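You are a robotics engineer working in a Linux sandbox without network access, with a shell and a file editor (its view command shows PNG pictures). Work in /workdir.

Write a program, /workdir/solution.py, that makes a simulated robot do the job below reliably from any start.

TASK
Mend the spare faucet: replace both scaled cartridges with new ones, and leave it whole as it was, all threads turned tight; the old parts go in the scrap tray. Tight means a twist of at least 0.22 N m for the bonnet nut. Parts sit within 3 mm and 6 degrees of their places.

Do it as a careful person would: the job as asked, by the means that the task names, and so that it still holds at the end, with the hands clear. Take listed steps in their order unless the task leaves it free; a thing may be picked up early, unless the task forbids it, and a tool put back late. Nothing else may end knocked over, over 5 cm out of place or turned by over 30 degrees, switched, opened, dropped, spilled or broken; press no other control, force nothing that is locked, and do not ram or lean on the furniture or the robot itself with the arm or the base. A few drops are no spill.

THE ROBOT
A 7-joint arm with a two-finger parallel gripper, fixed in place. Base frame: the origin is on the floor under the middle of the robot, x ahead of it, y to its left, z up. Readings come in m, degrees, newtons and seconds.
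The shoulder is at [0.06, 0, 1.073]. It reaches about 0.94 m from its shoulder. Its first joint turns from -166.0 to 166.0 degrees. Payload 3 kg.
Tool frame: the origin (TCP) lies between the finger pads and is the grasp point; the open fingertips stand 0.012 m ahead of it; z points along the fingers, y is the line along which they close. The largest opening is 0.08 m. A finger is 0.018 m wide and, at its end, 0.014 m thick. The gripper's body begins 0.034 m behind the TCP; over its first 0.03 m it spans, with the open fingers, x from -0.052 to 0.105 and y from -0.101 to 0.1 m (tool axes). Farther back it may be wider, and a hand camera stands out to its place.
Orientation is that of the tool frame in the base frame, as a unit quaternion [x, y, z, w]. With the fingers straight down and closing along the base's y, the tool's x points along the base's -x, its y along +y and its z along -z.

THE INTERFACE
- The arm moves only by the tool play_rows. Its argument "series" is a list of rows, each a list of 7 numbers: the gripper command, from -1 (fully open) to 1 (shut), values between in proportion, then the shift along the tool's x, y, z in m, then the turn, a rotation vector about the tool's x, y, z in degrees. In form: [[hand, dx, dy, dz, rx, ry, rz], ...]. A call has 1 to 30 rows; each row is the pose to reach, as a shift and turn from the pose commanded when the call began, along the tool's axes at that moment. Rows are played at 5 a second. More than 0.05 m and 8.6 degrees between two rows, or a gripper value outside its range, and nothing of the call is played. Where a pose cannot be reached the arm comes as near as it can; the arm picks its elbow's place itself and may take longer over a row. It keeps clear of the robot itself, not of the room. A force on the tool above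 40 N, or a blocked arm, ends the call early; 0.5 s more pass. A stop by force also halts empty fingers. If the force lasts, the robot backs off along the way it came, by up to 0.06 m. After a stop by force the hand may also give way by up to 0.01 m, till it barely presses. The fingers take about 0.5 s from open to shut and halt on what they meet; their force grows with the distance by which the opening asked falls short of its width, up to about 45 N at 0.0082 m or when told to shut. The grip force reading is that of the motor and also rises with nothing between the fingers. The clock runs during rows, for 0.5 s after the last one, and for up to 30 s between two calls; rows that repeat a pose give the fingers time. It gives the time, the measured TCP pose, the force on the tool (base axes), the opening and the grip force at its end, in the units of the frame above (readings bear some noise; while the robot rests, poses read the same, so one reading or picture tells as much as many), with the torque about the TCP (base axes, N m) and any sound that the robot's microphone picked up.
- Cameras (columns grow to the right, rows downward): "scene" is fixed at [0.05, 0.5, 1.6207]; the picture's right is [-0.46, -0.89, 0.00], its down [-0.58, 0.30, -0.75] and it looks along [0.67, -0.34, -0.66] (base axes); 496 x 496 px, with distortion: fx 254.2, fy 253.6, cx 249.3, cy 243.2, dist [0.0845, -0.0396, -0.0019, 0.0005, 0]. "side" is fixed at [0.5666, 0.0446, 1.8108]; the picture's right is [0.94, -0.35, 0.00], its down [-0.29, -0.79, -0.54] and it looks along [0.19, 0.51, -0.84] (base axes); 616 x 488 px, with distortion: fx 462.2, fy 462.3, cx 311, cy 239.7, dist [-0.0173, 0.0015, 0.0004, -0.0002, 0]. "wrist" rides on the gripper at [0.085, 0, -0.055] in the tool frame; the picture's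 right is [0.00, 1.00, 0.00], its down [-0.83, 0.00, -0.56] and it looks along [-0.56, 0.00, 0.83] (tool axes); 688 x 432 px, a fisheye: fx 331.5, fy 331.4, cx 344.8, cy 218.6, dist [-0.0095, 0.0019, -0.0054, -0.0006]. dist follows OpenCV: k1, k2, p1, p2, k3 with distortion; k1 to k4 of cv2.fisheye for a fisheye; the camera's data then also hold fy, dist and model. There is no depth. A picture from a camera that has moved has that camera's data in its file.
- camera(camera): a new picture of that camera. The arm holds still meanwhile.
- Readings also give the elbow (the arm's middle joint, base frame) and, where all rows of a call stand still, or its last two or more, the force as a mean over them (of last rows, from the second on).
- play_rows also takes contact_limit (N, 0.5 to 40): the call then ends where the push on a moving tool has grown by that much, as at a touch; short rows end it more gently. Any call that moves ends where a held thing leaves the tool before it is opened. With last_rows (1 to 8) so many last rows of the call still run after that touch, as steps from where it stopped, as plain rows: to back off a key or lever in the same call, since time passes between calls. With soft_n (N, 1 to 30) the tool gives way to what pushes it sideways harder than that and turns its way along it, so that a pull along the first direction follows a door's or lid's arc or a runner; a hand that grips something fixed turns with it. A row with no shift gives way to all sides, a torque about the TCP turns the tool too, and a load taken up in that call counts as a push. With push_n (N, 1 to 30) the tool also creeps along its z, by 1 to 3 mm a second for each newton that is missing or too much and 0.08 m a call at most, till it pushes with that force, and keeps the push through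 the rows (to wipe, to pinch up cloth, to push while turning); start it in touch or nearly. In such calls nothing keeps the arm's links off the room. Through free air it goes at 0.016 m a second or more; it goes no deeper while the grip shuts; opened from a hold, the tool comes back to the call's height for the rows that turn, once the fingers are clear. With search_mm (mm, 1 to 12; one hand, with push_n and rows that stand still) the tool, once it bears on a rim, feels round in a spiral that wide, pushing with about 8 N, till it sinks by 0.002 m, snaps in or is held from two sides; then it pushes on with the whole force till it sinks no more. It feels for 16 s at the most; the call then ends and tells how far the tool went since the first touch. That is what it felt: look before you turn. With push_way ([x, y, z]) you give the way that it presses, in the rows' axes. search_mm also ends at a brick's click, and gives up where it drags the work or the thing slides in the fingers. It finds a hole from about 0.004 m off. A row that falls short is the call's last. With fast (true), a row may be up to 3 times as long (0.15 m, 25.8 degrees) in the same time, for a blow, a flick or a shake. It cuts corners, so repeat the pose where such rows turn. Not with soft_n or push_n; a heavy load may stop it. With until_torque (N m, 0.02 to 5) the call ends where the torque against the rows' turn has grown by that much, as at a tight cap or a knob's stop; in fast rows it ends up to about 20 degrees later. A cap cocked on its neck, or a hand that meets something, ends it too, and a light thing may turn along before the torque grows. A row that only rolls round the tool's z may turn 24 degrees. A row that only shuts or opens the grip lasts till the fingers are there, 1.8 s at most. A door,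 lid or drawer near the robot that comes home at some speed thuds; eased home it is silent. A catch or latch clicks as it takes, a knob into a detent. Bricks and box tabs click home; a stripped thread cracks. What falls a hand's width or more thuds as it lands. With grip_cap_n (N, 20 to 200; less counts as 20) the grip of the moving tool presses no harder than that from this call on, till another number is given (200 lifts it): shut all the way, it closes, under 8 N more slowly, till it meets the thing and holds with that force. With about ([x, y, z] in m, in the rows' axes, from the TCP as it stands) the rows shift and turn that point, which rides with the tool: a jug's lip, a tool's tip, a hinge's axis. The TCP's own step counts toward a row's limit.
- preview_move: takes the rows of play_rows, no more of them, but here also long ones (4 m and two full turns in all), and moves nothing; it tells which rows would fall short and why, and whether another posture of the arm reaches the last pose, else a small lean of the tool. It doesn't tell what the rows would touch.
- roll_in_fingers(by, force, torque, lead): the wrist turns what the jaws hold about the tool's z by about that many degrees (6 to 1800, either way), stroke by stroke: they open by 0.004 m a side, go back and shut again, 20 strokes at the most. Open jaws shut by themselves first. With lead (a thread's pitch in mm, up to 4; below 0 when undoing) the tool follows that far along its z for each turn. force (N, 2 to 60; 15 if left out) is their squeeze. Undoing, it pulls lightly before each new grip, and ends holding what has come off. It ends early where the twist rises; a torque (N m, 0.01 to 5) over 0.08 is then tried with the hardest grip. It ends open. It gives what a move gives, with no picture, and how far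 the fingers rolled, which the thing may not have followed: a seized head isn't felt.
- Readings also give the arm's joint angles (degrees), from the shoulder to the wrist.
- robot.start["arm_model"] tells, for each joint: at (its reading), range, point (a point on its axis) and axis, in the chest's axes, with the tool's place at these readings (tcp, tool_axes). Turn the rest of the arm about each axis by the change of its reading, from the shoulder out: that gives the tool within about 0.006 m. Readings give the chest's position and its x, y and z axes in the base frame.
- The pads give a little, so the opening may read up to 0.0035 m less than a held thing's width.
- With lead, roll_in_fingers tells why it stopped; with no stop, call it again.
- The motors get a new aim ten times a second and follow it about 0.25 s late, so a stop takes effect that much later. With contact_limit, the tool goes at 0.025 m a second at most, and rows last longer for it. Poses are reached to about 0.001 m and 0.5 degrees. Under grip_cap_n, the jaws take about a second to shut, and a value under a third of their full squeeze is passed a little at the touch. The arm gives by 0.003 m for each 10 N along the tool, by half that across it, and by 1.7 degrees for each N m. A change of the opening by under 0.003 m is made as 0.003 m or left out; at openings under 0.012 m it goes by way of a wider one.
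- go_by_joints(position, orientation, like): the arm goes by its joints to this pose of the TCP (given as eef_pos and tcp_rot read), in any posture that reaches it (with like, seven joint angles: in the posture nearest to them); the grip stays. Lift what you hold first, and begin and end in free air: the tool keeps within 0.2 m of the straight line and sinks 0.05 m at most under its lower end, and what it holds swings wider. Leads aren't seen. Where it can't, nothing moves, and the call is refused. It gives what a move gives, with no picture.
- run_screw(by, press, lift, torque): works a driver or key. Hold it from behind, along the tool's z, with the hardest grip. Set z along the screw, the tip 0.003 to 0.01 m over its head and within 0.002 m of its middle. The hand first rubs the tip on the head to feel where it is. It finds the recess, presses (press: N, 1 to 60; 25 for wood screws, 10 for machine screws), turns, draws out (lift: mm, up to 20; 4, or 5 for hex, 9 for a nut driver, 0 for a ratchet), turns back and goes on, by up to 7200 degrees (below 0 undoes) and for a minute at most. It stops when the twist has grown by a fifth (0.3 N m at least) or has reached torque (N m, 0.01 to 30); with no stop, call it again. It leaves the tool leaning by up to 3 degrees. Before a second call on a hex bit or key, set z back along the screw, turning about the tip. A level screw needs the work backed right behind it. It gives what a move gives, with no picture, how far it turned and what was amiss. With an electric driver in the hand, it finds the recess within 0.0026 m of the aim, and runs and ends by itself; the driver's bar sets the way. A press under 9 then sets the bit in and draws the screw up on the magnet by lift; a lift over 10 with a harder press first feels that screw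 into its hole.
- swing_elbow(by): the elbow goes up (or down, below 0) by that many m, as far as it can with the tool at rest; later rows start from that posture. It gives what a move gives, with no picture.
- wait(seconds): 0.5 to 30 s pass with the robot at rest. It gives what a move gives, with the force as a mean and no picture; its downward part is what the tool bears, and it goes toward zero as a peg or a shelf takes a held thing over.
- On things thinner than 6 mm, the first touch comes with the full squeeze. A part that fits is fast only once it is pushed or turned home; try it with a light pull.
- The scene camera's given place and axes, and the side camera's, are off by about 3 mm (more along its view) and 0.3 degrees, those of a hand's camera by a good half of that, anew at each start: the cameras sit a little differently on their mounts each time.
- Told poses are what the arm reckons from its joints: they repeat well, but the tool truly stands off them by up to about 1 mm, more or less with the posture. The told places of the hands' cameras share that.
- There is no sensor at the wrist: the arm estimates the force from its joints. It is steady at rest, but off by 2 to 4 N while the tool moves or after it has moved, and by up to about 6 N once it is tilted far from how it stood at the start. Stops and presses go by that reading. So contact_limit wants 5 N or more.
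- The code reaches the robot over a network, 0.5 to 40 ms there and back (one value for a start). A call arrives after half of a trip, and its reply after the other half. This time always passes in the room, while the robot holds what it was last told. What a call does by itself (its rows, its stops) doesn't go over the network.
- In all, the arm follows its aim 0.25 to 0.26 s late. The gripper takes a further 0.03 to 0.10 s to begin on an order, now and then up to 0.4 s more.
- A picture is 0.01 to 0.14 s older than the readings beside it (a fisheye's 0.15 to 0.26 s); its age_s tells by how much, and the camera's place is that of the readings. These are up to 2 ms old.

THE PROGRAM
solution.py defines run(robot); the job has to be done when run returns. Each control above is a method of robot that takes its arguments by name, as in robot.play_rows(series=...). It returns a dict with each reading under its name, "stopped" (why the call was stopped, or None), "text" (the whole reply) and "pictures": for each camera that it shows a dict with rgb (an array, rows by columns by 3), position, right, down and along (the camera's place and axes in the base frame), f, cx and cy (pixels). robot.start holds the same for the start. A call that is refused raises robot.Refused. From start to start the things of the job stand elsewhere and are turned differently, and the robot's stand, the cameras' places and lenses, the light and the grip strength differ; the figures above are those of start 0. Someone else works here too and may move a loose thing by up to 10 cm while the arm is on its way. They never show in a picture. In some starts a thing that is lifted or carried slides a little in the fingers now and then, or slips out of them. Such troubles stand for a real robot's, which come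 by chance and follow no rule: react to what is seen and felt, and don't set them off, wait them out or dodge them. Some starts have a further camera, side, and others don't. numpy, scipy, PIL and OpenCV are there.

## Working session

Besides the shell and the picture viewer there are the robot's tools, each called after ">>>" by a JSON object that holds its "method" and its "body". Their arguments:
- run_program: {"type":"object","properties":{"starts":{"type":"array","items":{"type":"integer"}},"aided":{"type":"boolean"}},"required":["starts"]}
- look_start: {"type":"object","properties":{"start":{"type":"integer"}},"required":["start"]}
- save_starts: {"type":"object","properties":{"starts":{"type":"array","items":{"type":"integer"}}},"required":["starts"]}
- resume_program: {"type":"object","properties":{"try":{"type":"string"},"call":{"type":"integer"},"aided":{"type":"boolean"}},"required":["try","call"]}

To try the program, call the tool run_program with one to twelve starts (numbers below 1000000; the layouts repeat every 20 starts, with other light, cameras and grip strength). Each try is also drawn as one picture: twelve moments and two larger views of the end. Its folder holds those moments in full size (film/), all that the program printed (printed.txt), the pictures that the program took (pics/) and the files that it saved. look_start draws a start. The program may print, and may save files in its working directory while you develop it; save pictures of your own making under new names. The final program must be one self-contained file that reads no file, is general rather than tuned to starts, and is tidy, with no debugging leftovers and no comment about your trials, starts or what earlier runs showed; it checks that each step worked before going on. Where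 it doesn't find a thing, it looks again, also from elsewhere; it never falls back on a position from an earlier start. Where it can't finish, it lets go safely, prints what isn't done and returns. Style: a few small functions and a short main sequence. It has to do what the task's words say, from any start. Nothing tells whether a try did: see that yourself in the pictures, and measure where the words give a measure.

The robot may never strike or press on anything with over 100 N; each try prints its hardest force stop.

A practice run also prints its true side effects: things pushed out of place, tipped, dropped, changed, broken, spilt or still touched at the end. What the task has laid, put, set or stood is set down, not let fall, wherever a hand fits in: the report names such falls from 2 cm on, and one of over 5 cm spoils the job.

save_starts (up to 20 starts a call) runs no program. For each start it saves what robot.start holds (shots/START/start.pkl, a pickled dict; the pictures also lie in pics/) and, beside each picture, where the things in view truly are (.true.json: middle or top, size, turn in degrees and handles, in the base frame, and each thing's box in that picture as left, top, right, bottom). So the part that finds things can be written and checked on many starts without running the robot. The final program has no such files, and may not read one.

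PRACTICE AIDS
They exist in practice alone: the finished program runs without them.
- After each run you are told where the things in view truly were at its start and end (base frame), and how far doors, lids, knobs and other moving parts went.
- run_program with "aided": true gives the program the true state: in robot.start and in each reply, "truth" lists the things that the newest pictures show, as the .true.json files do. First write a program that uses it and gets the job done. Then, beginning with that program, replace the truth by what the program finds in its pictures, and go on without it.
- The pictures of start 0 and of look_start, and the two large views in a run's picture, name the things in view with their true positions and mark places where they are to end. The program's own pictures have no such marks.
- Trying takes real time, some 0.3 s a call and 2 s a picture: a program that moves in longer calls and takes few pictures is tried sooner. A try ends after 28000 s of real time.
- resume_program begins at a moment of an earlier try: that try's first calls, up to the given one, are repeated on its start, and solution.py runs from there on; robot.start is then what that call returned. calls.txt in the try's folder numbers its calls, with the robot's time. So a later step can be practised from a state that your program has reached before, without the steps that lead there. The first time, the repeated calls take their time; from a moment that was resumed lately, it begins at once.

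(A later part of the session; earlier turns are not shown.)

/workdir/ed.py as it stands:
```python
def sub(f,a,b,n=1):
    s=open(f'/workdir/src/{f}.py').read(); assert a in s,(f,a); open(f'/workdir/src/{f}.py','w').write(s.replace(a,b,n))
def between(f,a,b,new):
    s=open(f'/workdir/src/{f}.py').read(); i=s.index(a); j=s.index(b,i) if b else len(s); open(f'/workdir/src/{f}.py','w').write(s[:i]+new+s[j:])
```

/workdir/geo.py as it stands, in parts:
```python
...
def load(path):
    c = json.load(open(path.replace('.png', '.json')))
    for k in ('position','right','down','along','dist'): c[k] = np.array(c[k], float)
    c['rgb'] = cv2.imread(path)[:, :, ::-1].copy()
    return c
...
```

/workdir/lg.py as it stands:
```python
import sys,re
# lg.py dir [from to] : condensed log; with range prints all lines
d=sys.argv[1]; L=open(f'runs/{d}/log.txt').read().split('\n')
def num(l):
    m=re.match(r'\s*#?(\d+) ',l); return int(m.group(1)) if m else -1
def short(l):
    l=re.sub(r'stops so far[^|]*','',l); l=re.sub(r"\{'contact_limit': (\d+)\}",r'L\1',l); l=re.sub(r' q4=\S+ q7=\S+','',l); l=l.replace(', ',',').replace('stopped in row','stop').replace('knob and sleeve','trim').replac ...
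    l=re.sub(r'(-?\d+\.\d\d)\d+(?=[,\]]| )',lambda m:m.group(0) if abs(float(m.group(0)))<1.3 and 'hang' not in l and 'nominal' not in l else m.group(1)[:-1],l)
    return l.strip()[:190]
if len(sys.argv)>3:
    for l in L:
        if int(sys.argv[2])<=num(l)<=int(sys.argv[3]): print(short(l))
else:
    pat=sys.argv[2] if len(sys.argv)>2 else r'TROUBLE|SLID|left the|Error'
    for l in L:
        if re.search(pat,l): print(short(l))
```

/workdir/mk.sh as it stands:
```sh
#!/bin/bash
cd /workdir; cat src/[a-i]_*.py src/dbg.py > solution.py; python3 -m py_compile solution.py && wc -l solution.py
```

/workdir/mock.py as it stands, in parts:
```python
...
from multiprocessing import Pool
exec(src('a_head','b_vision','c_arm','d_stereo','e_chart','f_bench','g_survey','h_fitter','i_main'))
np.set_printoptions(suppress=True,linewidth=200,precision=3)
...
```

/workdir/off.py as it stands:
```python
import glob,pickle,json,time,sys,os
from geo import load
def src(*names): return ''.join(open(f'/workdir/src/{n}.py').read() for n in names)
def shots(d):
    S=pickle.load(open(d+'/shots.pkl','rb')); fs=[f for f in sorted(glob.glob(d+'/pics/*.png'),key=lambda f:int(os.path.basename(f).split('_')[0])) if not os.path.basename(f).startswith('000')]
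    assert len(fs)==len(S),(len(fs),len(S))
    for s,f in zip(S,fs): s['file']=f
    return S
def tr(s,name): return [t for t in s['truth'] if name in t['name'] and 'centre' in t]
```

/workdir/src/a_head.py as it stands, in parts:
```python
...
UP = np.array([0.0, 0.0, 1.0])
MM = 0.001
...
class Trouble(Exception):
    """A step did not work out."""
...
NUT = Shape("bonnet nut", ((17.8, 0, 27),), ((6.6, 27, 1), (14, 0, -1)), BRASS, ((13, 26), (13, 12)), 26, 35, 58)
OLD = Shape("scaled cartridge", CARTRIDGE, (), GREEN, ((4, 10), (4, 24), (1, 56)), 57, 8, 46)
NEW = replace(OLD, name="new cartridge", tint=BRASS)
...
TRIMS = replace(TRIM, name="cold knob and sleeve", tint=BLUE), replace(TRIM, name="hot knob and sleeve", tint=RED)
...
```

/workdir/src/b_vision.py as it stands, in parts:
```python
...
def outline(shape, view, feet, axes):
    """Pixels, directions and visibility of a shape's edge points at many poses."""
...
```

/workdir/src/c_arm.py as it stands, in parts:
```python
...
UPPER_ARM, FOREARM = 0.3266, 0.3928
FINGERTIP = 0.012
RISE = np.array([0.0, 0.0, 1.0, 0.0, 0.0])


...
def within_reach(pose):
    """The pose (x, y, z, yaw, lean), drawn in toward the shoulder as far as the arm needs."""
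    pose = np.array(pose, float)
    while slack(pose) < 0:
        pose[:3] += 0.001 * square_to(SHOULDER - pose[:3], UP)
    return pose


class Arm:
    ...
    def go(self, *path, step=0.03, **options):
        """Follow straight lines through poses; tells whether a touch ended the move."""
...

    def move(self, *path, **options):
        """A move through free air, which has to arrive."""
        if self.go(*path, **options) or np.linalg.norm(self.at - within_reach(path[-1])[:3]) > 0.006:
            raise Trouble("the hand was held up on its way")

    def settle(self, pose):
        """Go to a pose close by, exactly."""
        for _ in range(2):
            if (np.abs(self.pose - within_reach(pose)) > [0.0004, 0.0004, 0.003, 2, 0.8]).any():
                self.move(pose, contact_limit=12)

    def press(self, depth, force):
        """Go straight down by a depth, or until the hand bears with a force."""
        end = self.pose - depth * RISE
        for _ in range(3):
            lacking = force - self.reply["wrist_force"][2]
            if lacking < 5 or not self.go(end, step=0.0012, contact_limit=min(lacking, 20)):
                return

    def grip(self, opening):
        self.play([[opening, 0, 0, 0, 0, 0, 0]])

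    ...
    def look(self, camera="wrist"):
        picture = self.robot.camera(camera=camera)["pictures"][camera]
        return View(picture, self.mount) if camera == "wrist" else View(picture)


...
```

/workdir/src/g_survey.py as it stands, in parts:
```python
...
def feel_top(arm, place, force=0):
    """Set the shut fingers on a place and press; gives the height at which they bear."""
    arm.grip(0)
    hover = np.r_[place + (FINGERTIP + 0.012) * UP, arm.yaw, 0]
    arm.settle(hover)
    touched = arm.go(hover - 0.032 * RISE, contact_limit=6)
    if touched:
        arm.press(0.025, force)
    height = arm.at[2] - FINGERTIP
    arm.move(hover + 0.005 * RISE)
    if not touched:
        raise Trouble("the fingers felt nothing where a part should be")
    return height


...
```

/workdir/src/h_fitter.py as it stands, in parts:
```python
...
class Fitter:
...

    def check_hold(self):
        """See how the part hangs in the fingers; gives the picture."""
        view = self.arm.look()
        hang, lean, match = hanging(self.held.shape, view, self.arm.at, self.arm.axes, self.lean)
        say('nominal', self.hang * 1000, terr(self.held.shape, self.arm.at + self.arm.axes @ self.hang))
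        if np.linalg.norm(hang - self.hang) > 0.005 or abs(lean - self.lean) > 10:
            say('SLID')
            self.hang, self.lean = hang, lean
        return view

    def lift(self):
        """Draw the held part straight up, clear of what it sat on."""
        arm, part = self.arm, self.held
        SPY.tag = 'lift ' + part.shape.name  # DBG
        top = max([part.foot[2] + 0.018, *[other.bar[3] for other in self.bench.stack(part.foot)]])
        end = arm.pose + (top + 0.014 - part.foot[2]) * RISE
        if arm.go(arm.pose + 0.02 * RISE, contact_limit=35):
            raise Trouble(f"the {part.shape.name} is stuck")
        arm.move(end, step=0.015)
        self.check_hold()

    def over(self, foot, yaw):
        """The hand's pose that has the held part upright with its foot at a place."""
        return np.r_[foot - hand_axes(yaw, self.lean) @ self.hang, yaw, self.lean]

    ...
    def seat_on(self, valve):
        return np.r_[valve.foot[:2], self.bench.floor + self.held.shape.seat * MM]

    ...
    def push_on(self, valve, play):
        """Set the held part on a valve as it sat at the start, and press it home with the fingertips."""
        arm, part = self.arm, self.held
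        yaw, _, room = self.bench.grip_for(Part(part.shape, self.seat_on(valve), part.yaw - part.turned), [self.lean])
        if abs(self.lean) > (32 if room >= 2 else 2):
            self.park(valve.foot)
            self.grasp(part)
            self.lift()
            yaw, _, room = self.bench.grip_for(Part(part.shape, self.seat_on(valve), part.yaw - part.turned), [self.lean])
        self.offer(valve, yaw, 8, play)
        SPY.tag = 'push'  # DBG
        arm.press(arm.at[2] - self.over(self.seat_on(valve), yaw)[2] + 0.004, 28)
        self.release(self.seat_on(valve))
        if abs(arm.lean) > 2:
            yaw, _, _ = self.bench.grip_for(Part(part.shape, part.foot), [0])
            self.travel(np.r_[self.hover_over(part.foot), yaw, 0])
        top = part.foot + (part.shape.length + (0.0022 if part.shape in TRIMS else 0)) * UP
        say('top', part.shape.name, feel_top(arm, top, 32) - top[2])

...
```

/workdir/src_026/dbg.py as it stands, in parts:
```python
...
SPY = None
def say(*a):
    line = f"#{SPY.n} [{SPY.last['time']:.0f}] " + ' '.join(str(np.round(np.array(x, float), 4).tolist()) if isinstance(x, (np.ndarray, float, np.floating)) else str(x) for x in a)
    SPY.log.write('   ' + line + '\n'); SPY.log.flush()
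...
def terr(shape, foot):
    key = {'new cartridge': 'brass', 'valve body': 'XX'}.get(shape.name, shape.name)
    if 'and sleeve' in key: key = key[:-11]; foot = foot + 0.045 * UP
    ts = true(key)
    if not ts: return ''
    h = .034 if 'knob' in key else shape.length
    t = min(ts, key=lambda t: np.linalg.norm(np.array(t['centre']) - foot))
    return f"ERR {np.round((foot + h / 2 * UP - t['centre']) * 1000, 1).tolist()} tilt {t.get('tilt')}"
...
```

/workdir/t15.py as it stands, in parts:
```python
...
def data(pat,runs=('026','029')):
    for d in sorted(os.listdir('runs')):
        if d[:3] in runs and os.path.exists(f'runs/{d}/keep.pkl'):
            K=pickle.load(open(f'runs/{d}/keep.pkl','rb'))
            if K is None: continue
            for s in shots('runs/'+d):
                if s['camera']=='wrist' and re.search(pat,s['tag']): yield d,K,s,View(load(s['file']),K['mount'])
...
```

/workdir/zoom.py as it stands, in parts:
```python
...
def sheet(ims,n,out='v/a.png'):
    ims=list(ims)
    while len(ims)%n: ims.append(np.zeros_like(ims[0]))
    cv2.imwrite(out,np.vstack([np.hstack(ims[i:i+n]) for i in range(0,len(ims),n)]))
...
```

```bash
cd /workdir && python3 - <<'E'
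import pickle
for d in ['026_start18','029_start12']:
    S=pickle.load(open(f'/workdir/runs/{d}/shots.pkl','rb'))
    for s in S:
        if s['call']<3 or 'new' in s['tag'] or s is S[-1] or 'grasp bonnet' in s['tag']:
            print(d,s['call'],s['tag'],[(t['name'][:8],t['centre'],t['yaw'],t['tilt']) for t in s['truth'] if 'brass' in t['name']],[t['yaw'] for t in s['truth'] if 'faucet' in t['name']])
E
python3 lg.py 029_start12 124 147 | cut -c1-170
```

```text
026_start18 2  [('brass ca', [0.44, 0.527, 0.894], 126.0, 0), ('brass ca', [0.623, 0.443, 0.894], -165.0, 0)] [-91.0]
026_start18 54 grasp bonnet nut [('brass ca', [0.44, 0.527, 0.894], 126.0, 0), ('brass ca', [0.623, 0.443, 0.894], -165.0, 0)] [-91.0]
026_start18 169 grasp new cartridge [('brass ca', [0.44, 0.527, 0.894], 126.0, 0), ('brass ca', [0.623, 0.443, 0.894], -165.0, 0)] [-91.0]
026_start18 180 lift new cartridge [('brass ca', [0.44, 0.527, 0.922], 127.0, 0), ('brass ca', [0.623, 0.443, 0.894], -165.0, 0)] [-91.0]
026_start18 183 offer new cartridge [('brass ca', [0.507, 0.416, 0.989], 116.0, 0), ('brass ca', [0.623, 0.443, 0.894], -165.0, 0)] [-91.0]
026_start18 189 offer new cartridge [('brass ca', [0.508, 0.417, 0.989], 116.0, 0), ('brass ca', [0.623, 0.443, 0.894], -165.0, 0)] [-91.0]
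026_start18 195 offer new cartridge [('brass ca', [0.507, 0.417, 0.99], 117.0, 0), ('brass ca', [0.623, 0.443, 0.894], -165.0, 0)] [-91.0]
026_start18 203 offer new cartridge [('brass ca', [0.508, 0.418, 0.989], 117.0, 0), ('brass ca', [0.623, 0.443, 0.894], -165.0, 0)] [-91.0]
026_start18 211 offer new cartridge [('brass ca', [0.507, 0.418, 0.99], 119.0, 1), ('brass ca', [0.623, 0.443, 0.894], -165.0, 0)] [-91.0]
026_start18 230 grasp bonnet nut [('brass ca', [0.507, 0.417, 0.94], 120.0, 1), ('brass ca', [0.623, 0.443, 0.894], -165.0, 0)] [-91.0]
026_start18 334 grasp bonnet nut [('brass ca', [0.509, 0.418, 0.94], 120.0, 1), ('brass ca', [0.623, 0.443, 0.894], -165.0, 0)] [-92.0]
026_start18 448 grasp new cartridge [('brass ca', [0.509, 0.417, 0.94], 120.0, 1), ('brass ca', [0.623, 0.443, 0.894], -165.0, 0)] [-92.0]
026_start18 460 lift new cartridge [('brass ca', [0.509, 0.417, 0.94], 120.0, 1), ('brass ca', [0.623, 0.442, 0.922], -165.0, 0)] [-92.0]
026_start18 466 set new cartridge [('brass ca', [0.509, 0.417, 0.94], 120.0, 1), ('brass ca', [0.615, 0.228, 0.924], -166.0, 9)] [-92.0]
026_start18 474 grasp new cartridge [('brass ca', [0.509, 0.417, 0.94], 120.0, 1), ('brass ca', [0.61, 0.224, 0.894], -167.0, 0)] [-92.0]
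026_start18 486 lift new cartridge [('brass ca', [0.509, 0.417, 0.94], 120.0, 1), ('brass ca', [0.61, 0.223, 0.922], -168.0, 0)] [-92.0]
026_start18 489 offer new cartridge [('brass ca', [0.509, 0.417, 0.94], 120.0, 1), ('brass ca', [0.501, 0.267, 0.989], 179.0, 0)] [-92.0]
026_start18 497 offer new cartridge [('brass ca', [0.509, 0.417, 0.94], 120.0, 1), ('brass ca', [0.504, 0.268, 0.989], 178.0, 1)] [-92.0]
026_start18 515 grasp bonnet nut [('brass ca', [0.509, 0.417, 0.94], 120.0, 1), ('brass ca', [0.504, 0.268, 0.94], 177.0, 3)] [-92.0]
026_start18 626 offer cold knob and sleeve [('brass ca', [0.509, 0.418, 0.94], 120.0, 1), ('brass ca', [0.504, 0.268, 0.94], 177.0, 0)] [-92.0]
029_start12 2  [('brass ca', [0.498, 0.692, 0.9], -96.0, 0), ('brass ca', [0.57, 0.381, 0.894], -172.0, 0)] [-84.0]
029_start12 47 grasp bonnet nut [('brass ca', [0.498, 0.692, 0.9], -96.0, 0), ('brass ca', [0.57, 0.381, 0.894], -172.0, 0)] [-83.0]
029_start12 115 grasp new cartridge [('brass ca', [0.498, 0.692, 0.9], -96.0, 0), ('brass ca', [0.57, 0.381, 0.894], -172.0, 0)] [-83.0]
029_start12 122 lift new cartridge [('brass ca', [0.498, 0.692, 0.932], -96.0, 1), ('brass ca', [0.57, 0.381, 0.894], -172.0, 0)] [-83.0]
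029_start12 124 offer new cartridge [('brass ca', [0.456, 0.58, 0.99], -96.0, 6), ('brass ca', [0.57, 0.381, 0.894], -172.0, 0)] [-83.0]
029_start12 130 offer new cartridge [('brass ca', [0.455, 0.581, 0.99], -96.0, 6), ('brass ca', [0.57, 0.381, 0.894], -172.0, 0)] [-83.0]
029_start12 150 grasp bonnet nut [('brass ca', [0.453, 0.585, 0.946], -96.0, 6), ('brass ca', [0.57, 0.381, 0.894], -172.0, 0)] [-83.0]
029_start12 216 after [('brass ca', [0.453, 0.584, 0.945], -96.0, 5), ('brass ca', [0.57, 0.381, 0.894], -172.0, 0)] [-83.0]
#124 [254] hang new [-0.6,0.3,0.1,2.1] 0.3 ERR [-1.7,4.2,0.4] t6
#124 [254] nominal [12.5,0.6,56.1] ERR [-1.5,3.3,-0.1] t6
#124 [254] see valve body [0.4533,0.585,0.9064] moved [-1.3,1.4,0.0] match 0.736
125 [256.0] offer new n=2 L12 p=[0.4546,0.5834,1.0017] yaw=117.7 lean=-14.6 F=[1.5,-0.2,-0.3] Mz=0.07 w=0.0078 gf=29.3
126 [258.2] offer new n=6 L8 p=[0.4545,0.5842,0.9846] yaw=117.6 lean=-14.3 F=[0.9,0.4,0.4] Mz=0.02 w=0.0078 gf=30.2 stop 5: TOUCH
127 [259.5] offer new n=5 L8 p=[0.4541,0.5833,0.9845] yaw=117.7 lean=-14.3 F=[-0.4,1.5,0.9] Mz=-0.01 w=0.0078 gf=30.4 stop 4: TOUCH
#127 [260] gap [-0.6207,-0.2293,20.6]
128 [260.4] offer new n=2  p=[0.4546,0.5829,0.9992] yaw=117.7 lean=-14.3 F=[1.5,0.6,0.8] Mz=-0.17 w=0.0078 gf=29.8
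129 [261.5] offer new n=2  p=[0.4554,0.583,1.013] yaw=117.6 lean=-14.6 F=[0.9,0.6,0.5] Mz=-0.07 w=0.0078 gf=30.5
#130 [262] hang new [3.5,0.3,-2.8,-0.25] 0.4 ERR [1.5,-1.4,1.9] t6
#130 [262] nominal [12.5,0.6,56.1] ERR [-1.3,3.4,-0.5] t6
#130 [262] SLID
#130 [262] see valve body [0.4534,0.5843,0.9064] moved [0.125,-0.625,0.0] match 0.7099
131 [263.1] offer new n=2 L12 p=[0.4518,0.5877,1.0012] yaw=117.7 lean=-14.8 F=[1.9,-1.1,0.1] Mz=-0.14 w=0.0078 gf=29.6
132 [265.7] offer new n=6 L8 p=[0.4529,0.5868,0.9753] yaw=117.7 lean=-14.7 F=[2.2,-1.5,0.0] Mz=-0.03 w=0.0078 gf=30.0 stop 5: TOUCH
133 [267.1] offer new n=5 L8 p=[0.4526,0.5875,0.9753] yaw=117.6 lean=-14.2 F=[4.1,-2.3,1.7] Mz=-0.04 w=0.0078 gf=29.8 stop 4: TOUCH
#133 [267] gap [0.4767,-0.0535,13.8]
134 [270.6] push n=16 L20 p=[0.4524,0.5874,0.9705] yaw=117.4 lean=-14.6 F=[2.9,-3.7,1.5] Mz=-0.05 w=0.0078 gf=30.1 stop 15: TOUCH
135 [273.4] push n=12 L20 p=[0.4523,0.5873,0.9703] yaw=117.7 lean=-14.7 F=[2.8,-4.3,1.8] Mz=-0.11 w=0.0078 gf=29.7 stop 11: TOUCH
136 [276.1] push n=12 L20 p=[0.4526,0.5875,0.9702] yaw=117.4 lean=-14.4 F=[2.3,-5.5,2.1] Mz=-0.07 w=0.0078 gf=30.2 stop 11: TOUCH
137 [277.9] push n=1  p=[0.4526,0.5874,0.9701] yaw=117.3 lean=-14.6 F=[2.0,0.0,0.8] Mz=-0.03 w=0.0208 gf=0.1
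138 [279.2] push n=4  p=[0.4516,0.5888,1.0021] yaw=117.8 lean=-13.8 F=[1.8,-0.1,0.8] Mz=-0.17 w=0.0208 gf=0.1
#138 [279] grip new [56.05,0.0] 4
139 [282.2] push n=10  p=[0.4536,0.5846,1.0022] yaw=56.2 lean=-0.1 F=[-1.4,-1.2,0.1] Mz=-0.08 w=0.0208 gf=0.0
140 [283.1] push n=1  p=[0.4535,0.5846,1.0023] yaw=56.2 lean=-0.1 F=[-1.4,-1.2,0.1] Mz=-0.1 w=0.0 gf=23.3
141 [284.0] push n=2 L12 p=[0.4535,0.5847,0.9987] yaw=56.2 lean=-0.2 F=[-0.8,-0.5,0.1] Mz=-0.15 w=0.0 gf=23.3
142 [285.1] push n=3 L6 p=[0.4537,0.5846,0.9941] yaw=56.2 lean=-0.2 F=[-0.6,-2.0,1.0] Mz=-0.23 w=0.0 gf=23.3 stop 1: TOUCH
143 [288.2] push n=22 L20 p=[0.4536,0.5848,0.9937] yaw=56.2 lean=-0.7 F=[-0.4,-2.2,4.3] Mz=-0.18 w=0.0 gf=23.2 stop 13: TOUCH
144 [291.3] push n=22 L20 p=[0.4544,0.5843,0.9931] yaw=56.2 lean=-0.1 F=[1.1,-1.9,3.5] Mz=-0.01 w=0.0 gf=23.2 stop 13: TOUCH
145 [294.4] push n=22 L20 p=[0.453,0.5845,0.9926] yaw=56.3 lean=-0.3 F=[-0.4,-1.1,4.1] Mz=-0.09 w=0.0 gf=23.2 stop 13: TOUCH
146 [295.3] push n=2  p=[0.4547,0.583,1.0026] yaw=55.8 lean=0.6 F=[0.3,-0.3,0.9] Mz=-0.05 w=0.0 gf=23.6
#146 [295] top new 0.0062
147 [296.4] grasp bonnet nut n=1  p=[0.4544,0.5834,1.0025] yaw=55.8 lean=0.6 F=[0.5,-0.4,1.4] Mz=-0.03 w=0.0484 gf=0.1
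#147 [296] grip bonnet nut [176.1,0.0] 3
```

```bash
cd /workdir && python3 lg.py 029_start12 114 123 | cut -c1-170; python3 lg.py 026_start18 458 468 | cut -c1-170; python3 - <<'E'
import pickle,glob,numpy as np,os
from scipy.spatial.transform import Rotation as R
# all held-part truths relative to the hand
for d in sorted(glob.glob('/workdir/runs/02[69]*')):
    S=pickle.load(open(d+'/shots.pkl','rb')); out=[]
    for s in S:
        if s['tag'].split(' ')[0] in('lift','set','offer','tray'):
            c=[t for t in s['truth'] if 'centre' in t and any(k in t['name'] for k in('cartr','nut','sleeve'))]
            if not c: continue
            t=min(c,key=lambda t:np.linalg.norm(np.array(t['centre'])-s['at']))
            rel=(np.array(t['centre'])-s['at'])@R.from_quat(s['rot']).as_matrix()*1000
            out.append(f"{s['call']}{s['tag'][0]}{t['name'][0]}:{rel[0]:.0f},{rel[2]:.0f},t{t['tilt']}")
    print(os.path.basename(d),' '.join(out))
E
```

```text
114 [243.8] grasp new n=4  p=[0.4971,0.6919,0.9618] yaw=117.7 lean=-20.0 F=[1.6,-1.3,1.9] Mz=-0.01 w=0.021 gf=0.1
#115 [244] heights [0.284,0.342]
#115 [244] see new [0.4972,0.6926,0.8664] moved [-0.5,0.3125,-0.75] match 0.3424 ERR [-0.7,0.6,0.4] t0
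116 [245.0] grasp new n=2 L12 p=[0.497,0.6931,0.9548] yaw=117.6 lean=-20.2 F=[1.3,-1.6,2.6] Mz=0.03 w=0.021 gf=0.0
117 [245.9] grasp new n=2 L12 p=[0.4971,0.6919,0.954] yaw=117.6 lean=-20.2 F=[0.8,-1.1,1.9] Mz=-0.03 w=0.021 gf=0.0
118 [248.4] grasp new n=5 L8 p=[0.4979,0.6923,0.9225] yaw=118.0 lean=-19.5 F=[1.9,-0.6,1.9] Mz=0.05 w=0.021 gf=0.1
119 [249.3] grasp new n=1  p=[0.498,0.6922,0.9235] yaw=117.9 lean=-19.5 F=[3.5,-1.7,2.6] Mz=0.05 w=0.0078 gf=29.7
120 [250.8] lift new n=2 L35 p=[0.4979,0.6925,0.9428] yaw=118.0 lean=-19.5 F=[0.4,-0.8,-0.7] Mz=-0.11 w=0.0078 gf=29.7
121 [251.7] lift new n=2  p=[0.4981,0.6924,0.9553] yaw=118.0 lean=-19.5 F=[1.1,-1.3,1.5] Mz=0.03 w=0.0078 gf=30.2
#122 [252] hang new [-2.0,0.6,1.0,5.0] 0.3 ERR [-3.7,6.3,0.2] t1
#122 [252] nominal [18.4,0.0,54.0] ERR [-0.2,1.1,0.2] t1
#122 [252] SLID
#122 [252] grip new [117.6,-14.4] 4
123 [254.3] offer new n=6  p=[0.4563,0.5818,1.0134] yaw=117.8 lean=-14.7 F=[1.9,-0.4,0.0] Mz=-0.05 w=0.0078 gf=29.8
458 [605.8] lift new n=2 L35 p=[0.6226,0.4416,0.938] yaw=43.2 lean=-0.2 F=[-0.4,-1.8,1.3] Mz=-0.06 w=0.0079 gf=39.3
459 [606.8] lift new n=2  p=[0.6224,0.4415,0.9463] yaw=43.2 lean=-0.2 F=[-0.3,0.0,1.6] Mz=-0.08 w=0.0079 gf=39.2
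#460 [607] hang new [2.6,0.0,-0.6,9.0] 0.4 ERR [3.8,3.5,3.6] t0
#460 [607] nominal [-0.1,-0.0,55.7] ERR [-0.3,-0.4,2.5] t0
#460 [607] SLID
#460 [607] spot new [0.615,0.2275,0.9158,43.1,8.7] room 4 spare 0.021
461 [610.0] set new n=2  p=[0.6226,0.4414,0.9638] yaw=43.3 lean=0.1 F=[-0.4,-0.8,0.2] Mz=-0.05 w=0.0079 gf=38.9
462 [612.8] set new n=11  p=[0.5302,0.1788,0.9623] yaw=43.3 lean=-0.3 F=[-0.4,-0.8,-0.6] Mz=-0.04 w=0.0079 gf=39.8
463 [613.9] set new n=3  p=[0.531,0.1775,0.9632] yaw=42.7 lean=8.5 F=[-0.2,-1.6,0.1] Mz=0.0 w=0.0079 gf=39.3
464 [615.5] set new n=5  p=[0.6173,0.2291,0.9632] yaw=43.2 lean=9.0 F=[1.9,-1.8,0.6] Mz=-0.13 w=0.0079 gf=38.9
465 [616.4] set new n=2  p=[0.6164,0.2296,0.9483] yaw=43.2 lean=8.6 F=[0.9,-1.5,0.3] Mz=-0.06 w=0.0079 gf=39.1
#466 [616] hang new [2.3,-0.0,0.1,-2.0] 0.4 ERR [-1.4,-1.4,2.5] t9
#466 [616] nominal [-5.8,0.0,54.7] ERR [-0.3,-0.1,3.3] t9
467 [618.1] set new n=2 L12 p=[0.6172,0.2291,0.9364] yaw=43.2 lean=8.9 F=[0.5,-1.5,0.2] Mz=0.11 w=0.0079 gf=38.5
468 [619.8] set new n=2 L5 p=[0.617,0.2293,0.9188] yaw=43.2 lean=9.0 F=[0.3,-2.4,1.5] Mz=0.06 w=0.0079 gf=39.6 | stop 1: TOUCH
026_start1 44lt:-0,26,t1 47st:-2,25,t1 131lb:1,13,t1 134sb:2,13,t1 154ls:0,22,t0 158ts:1,22,t0 160ss:0,21,t0
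026_start11 43lt:-0,26,t0 46st:-1,26,t0 129lb:-1,13,t0 132sb:-1,13,t0 154ls:0,23,t1 158ts:-0,22,t0 160ss:-0,22,t0
026_start18 43lt:0,26,t0 46st:0,26,t0 128lb:0,13,t0 131sb:0,12,t0 152ls:-1,23,t0 156ts:0,22,t0 158ss:-0,22,t0 180lb:1,22,t0 183ob:1,22,t0 189ob:1,22,t0 195ob:1,21,t0 203ob:1,22,t0 211ob:1,21,t1 240lb:-0,13,t0 243ob:-0,12,t0 295lt:-1,25,t0 298ot:-1,25,t0 323lt:-0,26,t0 326st:-0,25,t0 406lb:2,12,t0 409sb:2,13,t0 431ls:-0,22,t0 434ts:0,22,t0 437ss:1,21,t0 460lb:-1,24,t0 466sb:-2,24,t9 486lb:1,22,t0 489ob:1,22,t0 497ob:0,23,t1 527lb:0,12,t0 530ob:0,13,t0 538ob:0,13,t1 623lt:-1,25,t0 626ot:-0,25,t0
029_start0 38lt:1,25,t0 40st:1,25,t0 87lb:0,12,t0 89sb:1,13,t0 102ls:1,22,t0 105ts:2,21,t0 107ss:1,21,t0 123lb:9,21,t1 125sb:9,22,t1 139lb:-17,15,t2 142sb:-18,15,t4
029_start1 40lt:-0,26,t0 43st:-1,26,t0 90lb:2,13,t0 92sb:3,12,t0 108ls:0,23,t0 111ts:0,23,t1 113ss:0,23,t0 127lb:1,23,t0 129ob:1,23,t0
029_start11 39lt:-2,25,t1 42st:-1,26,t5
029_start12 38lt:1,27,t0 40st:1,27,t0 85lb:1,13,t0 87sb:1,13,t0 102ls:2,23,t0 105ts:2,24,t0 107ss:2,23,t0 122lb:8,22,t1 124ob:7,22,t6 130ob:7,22,t6 157lb:0,13,t0 159ob:1,13,t0 161ob:1,13,t0 168ob:1,13,t2 174ob:0,12,t3 181ob:1,13,t3 187ob:1,13,t4 194ob:1,12,t5
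029_start13 39lt:0,26,t0 41st:1,25,t0 88lb:0,13,t0 90sb:1,12,t1 104ls:-0,23,t0 106ts:-0,23,t0 108ss:0,23,t0 123lb:5,22,t0 125ob:5,22,t0
029_start2 39lt:-1,25,t0 41st:-1,26,t1 86lb:1,12,t1 88sb:0,12,t0 102ls:0,22,t0 105ts:1,22,t0 107ss:0,22,t0 126lb:16,18,t2 128ob:16,18,t2
```

```bash
cd /workdir && cat > t18.py <<'E'
from t15 import *
def held(pat='^(lift|set|offer)',runs=('026','029')):
    for d,K,s,v in data(pat,runs):
        nm=s['tag'].split(' ',1)[1]; sh={'new cartridge':NEW,'scaled cartridge':OLD,'bonnet nut':NUT}.get(nm) or TRIMS['hot' in nm]
        key='sleeve' if sh in TRIMS else {'new cartridge':'brass'}.get(nm,nm)
        ts=tr(s,key)
        if not ts: continue
        t=min(ts,key=lambda t:np.linalg.norm(np.array(t['centre'])-s['at']))
        yield d,s,v,sh,t,np.array(s['at']),Rotation.from_quat(s['rot']).as_matrix()
if __name__=='__main__':
    ims=[]
    for d,s,v,sh,t,at,ax in held('^lift',('029',)):
        if d not in('029_start0','029_start2'): continue
        f=at-sh.grip*MM*UP
        im=v.rgb[:,:,::-1].astype(np.uint8); px,_,seen=outline(sh,v,f[None],UP[None]); im=cv2.resize(im[60:380,184:504],None,fx=1.25,fy=1.25,interpolation=cv2.INTER_CUBIC)
        for x,y in px[0][seen[0]]: cv2.circle(im,(int((x+.5-184)*1.25),int((y+.5-60)*1.25)),1,(0,255,0),-1)
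        ims.append(im)
    sheet(ims[1:9],4)
E
python3 t18.py
```

```text
(no output)
```

View /workdir/v/a.png

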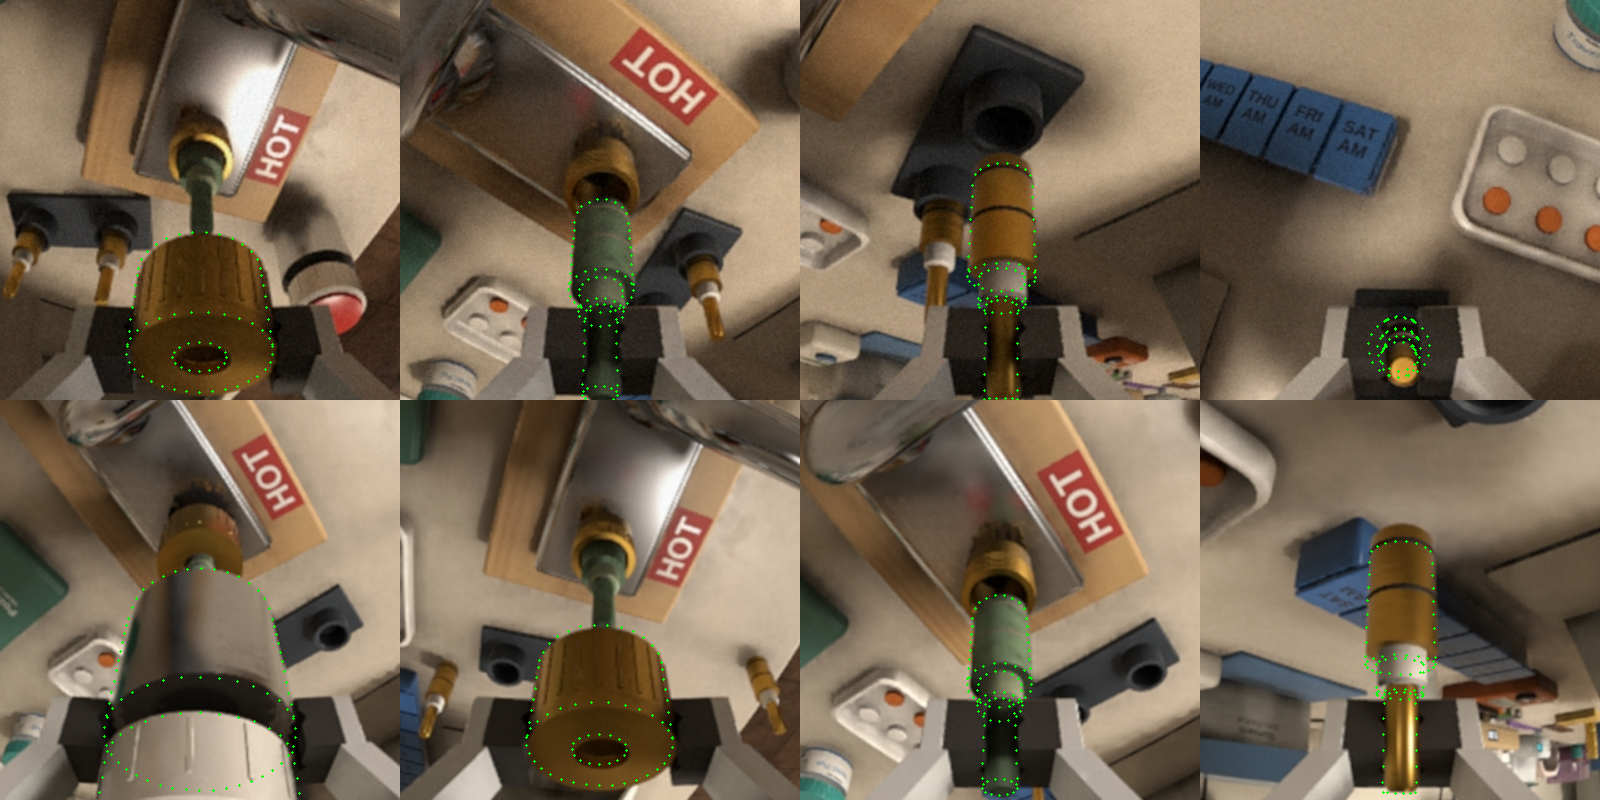

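```bash
cd /workdir && python3 - <<'E'
from ed import *
between('c_arm','    def move(self','    def settle',"""    def move(self, *path, **options):
        \"\"\"A move through free air, which has to arrive.\"\"\"
        for rest in (path, path[-1:]):
            if self.go(*rest, **options):
                break
            if np.linalg.norm(self.at - within_reach(path[-1])[:3]) < 0.004:
                return
        raise Trouble("the hand was held up on its way")

""")
between('c_arm','    def press(self','    def grip',"""    def press(self, depth, force):
        \"\"\"Go straight down by a depth, or until the hand bears with a force.\"\"\"
        self.go(self.pose - (depth + force * GIVE) * RISE, step=0.0012, contact_limit=force)

""")
sub('c_arm','FINGERTIP = 0.012\n','FINGERTIP = 0.012\nGIVE = 0.0004       # of the arm, for each newton\n')
between('h_fitter','    def check_hold','    def lift',"""    def check_hold(self):
        \"\"\"See how the part hangs in the fingers; gives the picture.\"\"\"
        view = self.arm.look()
        say('nominal', self.hang * 1000, terr(self.held.shape, self.arm.at + self.arm.axes @ self.hang))
        return view

""")
sub('h_fitter',"        SPY.tag = 'lift ' + part.shape.name  # DBG\n","        SPY.tag = 'ref ' + part.shape.name; arm.look()  # DBG\n        SPY.tag = 'lift ' + part.shape.name  # DBG\n")
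sub('h_fitter',"self.over(self.seat_on(valve), yaw)[2] + 0.004, 28)","self.over(self.seat_on(valve), yaw)[2], 22)")
sub('g_survey',"""    if touched:
        arm.press(0.025, force)""","""    if touched and force:
        arm.press(0.012, force)""")
E
grep -n "press(" src/*.py; python3 lg.py 029_start12 25 31 | cut -c1-150; python3 lg.py 026_start18 244 292 | cut -c1-130 | tail -22
```

```text
src/c_arm.py:118:    def press(self, depth, force):
src/g_survey.py:41:        arm.press(0.012, force)
src/h_fitter.py:156:        arm.press(arm.at[2] - self.over(self.seat_on(valve), yaw)[2], 22)
25 [34.9]  n=4  p=[0.4724,0.4328,1.0217] yaw=141.5 lean=-0.1 F=[0.0,-1.7,-0.2] Mz=0.1 w=0.08 gf=0.1
26 [36.0]  n=1  p=[0.4724,0.4333,1.0217] yaw=141.5 lean=0.2 F=[-0.3,-1.3,0.2] Mz=0.01 w=0.0 gf=23.3
27 [37.4]  n=2 L12 p=[0.4715,0.433,1.0057] yaw=141.5 lean=-0.2 F=[1.1,-0.6,0.9] Mz=-0.06 w=0.0 gf=23.2
28 [38.7]  n=3 L6 p=[0.4716,0.4332,0.9974] yaw=141.4 lean=-0.2 F=[0.2,0.0,1.6] Mz=-0.13 w=0.0 gf=23.5 stop 2: TOUCH
29 [39.6]  n=2  p=[0.4716,0.434,1.0103] yaw=141.5 lean=0.3 F=[1.5,-2.3,0.1] Mz=-0.27 w=0.0 gf=23.6
#29 [40] mount [1.9,0.2289,-3.3,6.0,0.0097,3.7] [[0.4717,0.4334,0.9514],[0.4542,0.5827,0.9514]] ERR [0.7,0.4,0.4] t0 ERR [0.2,0.7,0.4] t0
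#29 [40]s [0.482,0.5727,0.382,0.86] [0.3056,0.4978,0.6922,0.8671] [0.0889,0.2753,0.1917,0.8649]
30 [70.7] grasp hot trim n=1  p=[0.4717,0.4339,1.0102] yaw=141.4 lean=0.3 F=[1.2,-2.2,0.1] Mz=-0.27 w=0.0612 gf=0.0
#30 [71] grip hot trim [55.9,0.0] 4
31 [75.3] grasp hot trim n=13  p=[0.4537,0.5831,1.0114] yaw=55.9 lean=0.2 F=[1.2,-0.5,0.5] Mz=-0.03 w=0.0612 gf=0.0
272 [367.7] screw n=2  p=[0.5081,0.4167,0.9478] yaw=65.8 lean=-0.3 F=[-0.9,-1.3,1.2] Mz=0.02 w=0.0353 gf=38.8
273 [368.6] screw n=2  p=[0.5081,0.4167,0.9478] yaw=64.1 lean=-0.3 F=[-0.2,-0.7,0.8] Mz=0.06 w=0.0353 gf=39.8
274 [369.6] screw n=2  p=[0.5081,0.4167,0.9478] yaw=61.7 lean=-0.3 F=[-0.1,-0.7,0.8] Mz=0.0 w=0.0353 gf=39.0
275 [370.5] screw n=2  p=[0.5081,0.4167,0.9477] yaw=60.1 lean=-0.3 F=[0.3,-0.8,0.8] Mz=0.04 w=0.0353 gf=39.0
276 [371.4] screw n=2  p=[0.5081,0.4167,0.9477] yaw=57.8 lean=-0.3 F=[0.2,-1.3,0.7] Mz=-0.02 w=0.0353 gf=38.8
277 [372.3] screw n=2  p=[0.5081,0.4167,0.9477] yaw=55.9 lean=-0.3 F=[0.9,-1.4,0.7] Mz=-0.01 w=0.0353 gf=38.7
278 [373.3] screw n=1  p=[0.5081,0.4167,0.9477] yaw=55.9 lean=-0.3 F=[0.8,-1.1,0.6] Mz=-0.05 w=0.0482 gf=0.2
279 [374.4] screw n=3  p=[0.5078,0.4171,1.002] yaw=55.9 lean=-0.3 F=[0.6,-1.4,0.6] Mz=-0.02 w=0.0482 gf=0.3
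280 [375.3] grasp hot trim n=1  p=[0.5077,0.4171,1.002] yaw=55.9 lean=-0.3 F=[0.7,-1.4,0.5] Mz=-0.01 w=0.0614 gf=0.0
#280 [375] grip hot trim [43.0,0.0] 3
281 [377.7] grasp hot trim n=7  p=[0.6228,0.3016,1.0006] yaw=42.7 lean=0.3 F=[1.7,-1.5,0.8] Mz=-0.04 w=0.0614 gf=0.1
282 [378.8] grasp hot trim n=3  p=[0.6223,0.3033,0.9649] yaw=43.2 lean=-0.1 F=[1.2,-1.6,1.3] Mz=-0.08 w=0.0614 gf=0.1
#283 [379] see hot trim [0.6218,0.3029,0.8598] moved [-0.75,0.4375,0.0] match 0.5263 ERR [-0.2,-0.1,0.8] t0
284 [380.2] grasp hot trim n=2 L12 p=[0.6226,0.3021,0.957] yaw=43.2 lean=-0.1 F=[1.2,-1.2,2.1] Mz=0.02 w=0.0614 gf=0.1
285 [381.1] grasp hot trim n=2 L12 p=[0.6213,0.3033,0.9573] yaw=43.2 lean=-0.1 F=[1.4,-0.6,1.9] Mz=0.02 w=0.0614 gf=0.1
286 [382.0] grasp hot trim n=2 L12 p=[0.6215,0.3032,0.9562] yaw=42.7 lean=0.2 F=[0.8,0.0,2.1] Mz=0.03 w=0.0614 gf=0.1
287 [384.7] grasp hot trim n=3 L8 p=[0.6217,0.3027,0.9072] yaw=43.2 lean=-0.2 F=[0.7,-0.9,1.4] Mz=0.1 w=0.0614 gf=0.1
288 [386.2] grasp hot trim n=1  p=[0.6218,0.3027,0.9072] yaw=43.2 lean=-0.2 F=[0.8,-0.9,1.5] Mz=0.08 w=0.0459 gf=38.7
289 [387.1] lift hot trim n=2  p=[0.6225,0.303,0.9085] yaw=43.3 lean=0.0 F=[1.3,-1.3,0.2] Mz=-0.01 w=0.0459 gf=39.0
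290 [388.0] lift hot trim n=2  p=[0.6226,0.3029,0.9115] yaw=43.3 lean=0.0 F=[0.6,-1.8,0.0] Mz=-0.1 w=0.0459 gf=38.6
291 [388.9] lift hot trim n=2  p=[0.6224,0.3029,0.9133] yaw=43.3 lean=-0.0 F=[1.5,-2.2,0.3] Mz=-0.03 w=0.0459 gf=39.0
292 [389.9] lift hot trim n=2  p=[0.6223,0.3031,0.9151] yaw=43.3 lean=0.0 F=[1.1,-1.8,1.1] Mz=-0.07 w=0.0459 gf=38.7
```

```bash
cd /workdir && ./mk.sh
```

```text
1166 solution.py
```

>>> {"method": "run_program", "body": {"starts": [100,101,102,112], "aided": true}}

```text
start 100: the program ran to its end; ended at 311 s after 164 calls; force stops 0; side effects: none; picture: runs/031_start100/film.png
truly, at the start (base frame, m): spare faucet middle [0.606, 0.457, 0.919], turned -86.0 degrees; brass cartridge middle [0.648, 0.632, 0.9], turned -70.0 degrees; trim sleeve middle [0.63, 0.534, 0.928], turned -86.0 degrees; brass cartridge middle [0.701, 0.651, 0.9], turned -70.0 degrees; trim sleeve middle [0.641, 0.385, 0.928], turned -86.0 degrees; hot knob middle [0.63, 0.534, 0.968], turned -86.0 degrees; cold knob middle [0.641, 0.385, 0.968], turned -86.0 degrees; scrap tray top [0.636, 0.237, 0.864], turned -103.0 degrees
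truly, at the end (base frame, m): spare faucet middle [0.605, 0.457, 0.919], turned -85.0 degrees; brass cartridge middle [0.511, 0.528, 0.894], turned -131.0 degrees; trim sleeve middle [0.527, 0.597, 0.882], turned -101.0 degrees; brass cartridge middle [0.701, 0.651, 0.9], turned -70.0 degrees; trim sleeve middle [0.641, 0.385, 0.928], turned -85.0 degrees; bonnet nut middle [0.533, 0.363, 0.873], turned -74.0 degrees; hot knob middle [0.526, 0.597, 0.921], turned -101.0 degrees; cold knob middle [0.641, 0.385, 0.968], turned -85.0 degrees; scaled cartridge middle [0.639, 0.237, 0.898], turned -83.0 degrees; scrap tray top [0.636, 0.237, 0.864], turned -103.0 degrees; scrap tray middle [0.636, 0.237, 0.872], turned -103.0 degrees; salt crock middle [0.818, 0.235, 0.898], turned -90.0 degrees
truly, parts that move: tablet press lever turns from 0 (shut) to 95 (open) degrees: 95 at the start, 95 to 95 on the way, 95 at the end; top right bench drawer slides from 0 (shut) to 359 (open) mm: 0 at the start, 0 to 0 on the way, 0 at the end; saturday morning lid turns from 0 (shut) to 110 (open) degrees: -0 at the start, -0 to -0 on the way, -0 at the end; friday morning lid turns from 0 (shut) to 110 (open) degrees: -0 at the start, -0 to -0 on the way, -0 at the end
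TROUBLE grasp new cartridge the fingers did not get down to the new cartridge
cpu 82

start 101: the program ran to its end; ended at 116 s after 65 calls; force stops 0; side effects: none; picture: runs/031_start101/film.png
truly, at the start (base frame, m): spare faucet middle [0.539, 0.362, 0.919], turned -99.0 degrees; brass cartridge middle [0.587, 0.596, 0.894], turned -35.0 degrees; trim sleeve middle [0.58, 0.432, 0.928], turned -99.0 degrees; brass cartridge middle [0.461, 0.533, 0.894], turned 79.0 degrees; trim sleeve middle [0.557, 0.283, 0.928], turned -99.0 degrees; hot knob middle [0.58, 0.432, 0.968], turned -99.0 degrees; cold knob middle [0.557, 0.283, 0.968], turned -99.0 degrees; scrap tray top [0.52, 0.154, 0.864], turned -88.0 degrees
truly, at the end (base frame, m): spare faucet middle [0.539, 0.362, 0.919], turned -99.0 degrees; brass cartridge middle [0.587, 0.596, 0.894], turned -35.0 degrees; trim sleeve middle [0.685, 0.306, 0.882], turned -95.0 degrees; brass cartridge middle [0.461, 0.533, 0.894], turned 79.0 degrees; trim sleeve middle [0.557, 0.283, 0.928], turned -99.0 degrees; bonnet nut middle [0.58, 0.432, 0.931], turned -99.0 degrees; hot knob middle [0.662, 0.446, 0.877], turned -115.0 degrees; cold knob middle [0.557, 0.283, 0.968], turned -99.0 degrees; scaled cartridge middle [0.58, 0.432, 0.94], turned -99.0 degrees; scrap tray top [0.52, 0.154, 0.864], turned -88.0 degrees; scrap tray middle [0.52, 0.154, 0.872], turned -88.0 degrees
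truly, parts that move: tablet press lever turns from 0 (shut) to 95 (open) degrees: 95 at the start, 95 to 95 on the way, 95 at the end; saturday morning lid turns from 0 (shut) to 110 (open) degrees: -0 at the start, -0 to -0 on the way, -0 at the end; friday morning lid turns from 0 (shut) to 110 (open) degrees: -0 at the start, -0 to -0 on the way, -0 at the end; thursday morning lid turns from 0 (shut) to 110 (open) degrees: -0 at the start, -0 to -0 on the way, -0 at the end; top right bench drawer slides from 0 (shut) to 359 (open) mm: 0 at the start, 0 to 0 on the way, 0 at the end
TROUBLE set hot knob and sleeve the hot knob and sleeve did not get down to the counter
cpu 55

start 102: the program ran to its end; ended at 807 s after 432 calls; force stops 0; side effects: none; picture: runs/031_start102/film.png
truly, at the start (base frame, m): spare faucet middle [0.459, 0.497, 0.919], turned -95.0 degrees; brass cartridge middle [0.58, 0.725, 0.894], turned 117.0 degrees; trim sleeve middle [0.495, 0.569, 0.928], turned -95.0 degrees; brass cartridge middle [0.351, 0.663, 0.894], turned 19.0 degrees; trim sleeve middle [0.481, 0.42, 0.928], turned -95.0 degrees; hot knob middle [0.495, 0.569, 0.968], turned -95.0 degrees; cold knob middle [0.481, 0.42, 0.968], turned -95.0 degrees; scrap tray top [0.478, 0.272, 0.864], turned -92.0 degrees; scrap tray middle [0.478, 0.272, 0.872], turned -92.0 degrees
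truly, at the end (base frame, m): spare faucet middle [0.46, 0.497, 0.919], turned -95.0 degrees; brass cartridge middle [0.484, 0.419, 0.94], turned 143.0 degrees; trim sleeve middle [0.497, 0.57, 0.928], turned -90.0 degrees; brass cartridge middle [0.497, 0.569, 0.94], turned 18.0 degrees; trim sleeve middle [0.483, 0.42, 0.928], turned -96.0 degrees; hot knob middle [0.497, 0.569, 0.968], turned -90.0 degrees; cold knob middle [0.483, 0.419, 0.968], turned -94.0 degrees; scaled cartridge middle [0.473, 0.273, 0.898], turned -93.0 degrees; scaled cartridge middle [0.442, 0.25, 0.898], turned -97.0 degrees; scrap tray top [0.478, 0.272, 0.864], turned -92.0 degrees; scrap tray middle [0.478, 0.272, 0.872], turned -92.0 degrees; glass blending bowl middle [0.662, 0.422, 0.885], turned -90.0 degrees; salt crock middle [0.668, 0.285, 0.898], turned -90.0 degrees; tablet press lever middle [0.793, 0.53, 1.017], turned to 95.0 degrees (shut 0.0, open 95.0); tablet press middle [0.7, 0.53, 0.886], turned -90.0 degrees; vitamin tablet middle [0.626, 0.624, 0.867], turned -90.0 degrees
truly, parts that move: tablet press lever turns from 0 (shut) to 95 (open) degrees: 95 at the start, 95 to 95 on the way, 95 at the end; saturday morning lid turns from 0 (shut) to 110 (open) degrees: -0 at the start, -0 to -0 on the way, -0 at the end; top right bench drawer slides from 0 (shut) to 359 (open) mm: 0 at the start, 0 to 0 on the way, 0 at the end; friday morning lid turns from 0 (shut) to 110 (open) degrees: -0 at the start, -0 to -0 on the way, -0 at the end; thursday morning lid turns from 0 (shut) to 110 (open) degrees: -0 at the start, -0 to -0 on the way, -0 at the end
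done
cpu 101

start 112: the program ran to its end; ended at 581 s after 307 calls; force stops 0; side effects: fc worn cold is still touched; picture: runs/031_start112/film.png
truly, at the start (base frame, m): spare faucet middle [0.433, 0.504, 0.919], turned -84.0 degrees; brass cartridge middle [0.498, 0.692, 0.9], turned -96.0 degrees; trim sleeve middle [0.454, 0.582, 0.928], turned -84.0 degrees; brass cartridge middle [0.57, 0.381, 0.894], turned -172.0 degrees; trim sleeve middle [0.471, 0.433, 0.928], turned -84.0 degrees; hot knob middle [0.454, 0.582, 0.968], turned -84.0 degrees; cold knob middle [0.471, 0.433, 0.968], turned -84.0 degrees; scrap tray top [0.436, 0.29, 0.864], turned -98.0 degrees; scrap tray middle [0.436, 0.29, 0.872], turned -98.0 degrees; salt crock middle [0.668, 0.285, 0.898], turned -90.0 degrees
truly, at the end (base frame, m): spare faucet middle [0.405, 0.35, 0.942], turned -85.0 degrees; brass cartridge middle [0.427, 0.43, 0.947], turned -98.0 degrees; trim sleeve middle [0.428, 0.428, 0.935], turned -84.0 degrees; brass cartridge middle [0.57, 0.381, 0.894], turned -172.0 degrees; trim sleeve middle [0.352, 0.394, 0.882], turned -99.0 degrees; hot knob middle [0.427, 0.436, 0.974], turned -83.0 degrees; bonnet nut middle [0.576, 0.468, 0.873], turned -56.0 degrees; cold knob middle [0.352, 0.394, 0.921], turned -96.0 degrees; scaled cartridge middle [0.442, 0.283, 0.982], turned -82.0 degrees; scrap tray top [0.436, 0.289, 0.864], turned -98.0 degrees; scrap tray middle [0.436, 0.289, 0.872], turned -98.0 degrees; salt crock middle [0.668, 0.285, 0.898], turned -90.0 degrees; glass blending bowl middle [0.662, 0.422, 0.885], turned -90.0 degrees; top right bench drawer middle [0.516, 0.496, 0.714], slid to 0.0 (shut 0.0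, open 0.359); salt scoop middle [0.775, 0.373, 0.87], turned -90.0 degrees; tablet press middle [0.702, 0.531, 0.886], turned -90.0 degrees
truly, parts that move: tablet press lever turns from 0 (shut) to 95 (open) degrees: 95 at the start, 95 to 95 on the way, 95 at the end; saturday morning lid turns from 0 (shut) to 110 (open) degrees: -0 at the start, -0 to -0 on the way, -0 at the end; friday morning lid turns from 0 (shut) to 110 (open) degrees: -0 at the start, -0 to -0 on the way, -0 at the end; top right bench drawer slides from 0 (shut) to 359 (open) mm: 0 at the start, 0 to 0 on the way, 0 at the end
  ~~~~~^^^^^^^^^^^^^^^^^^^^^^^^^^^^^^^^^^^^^^^^^
    res = self.concatenate(tuple(objs), axis=axis)
ValueError: all the input arrays must have same number of dimensions, but the array at index 0 has 3 dimension(s) and the array at index 1 has 1 dimension(s)

cpu 89
```

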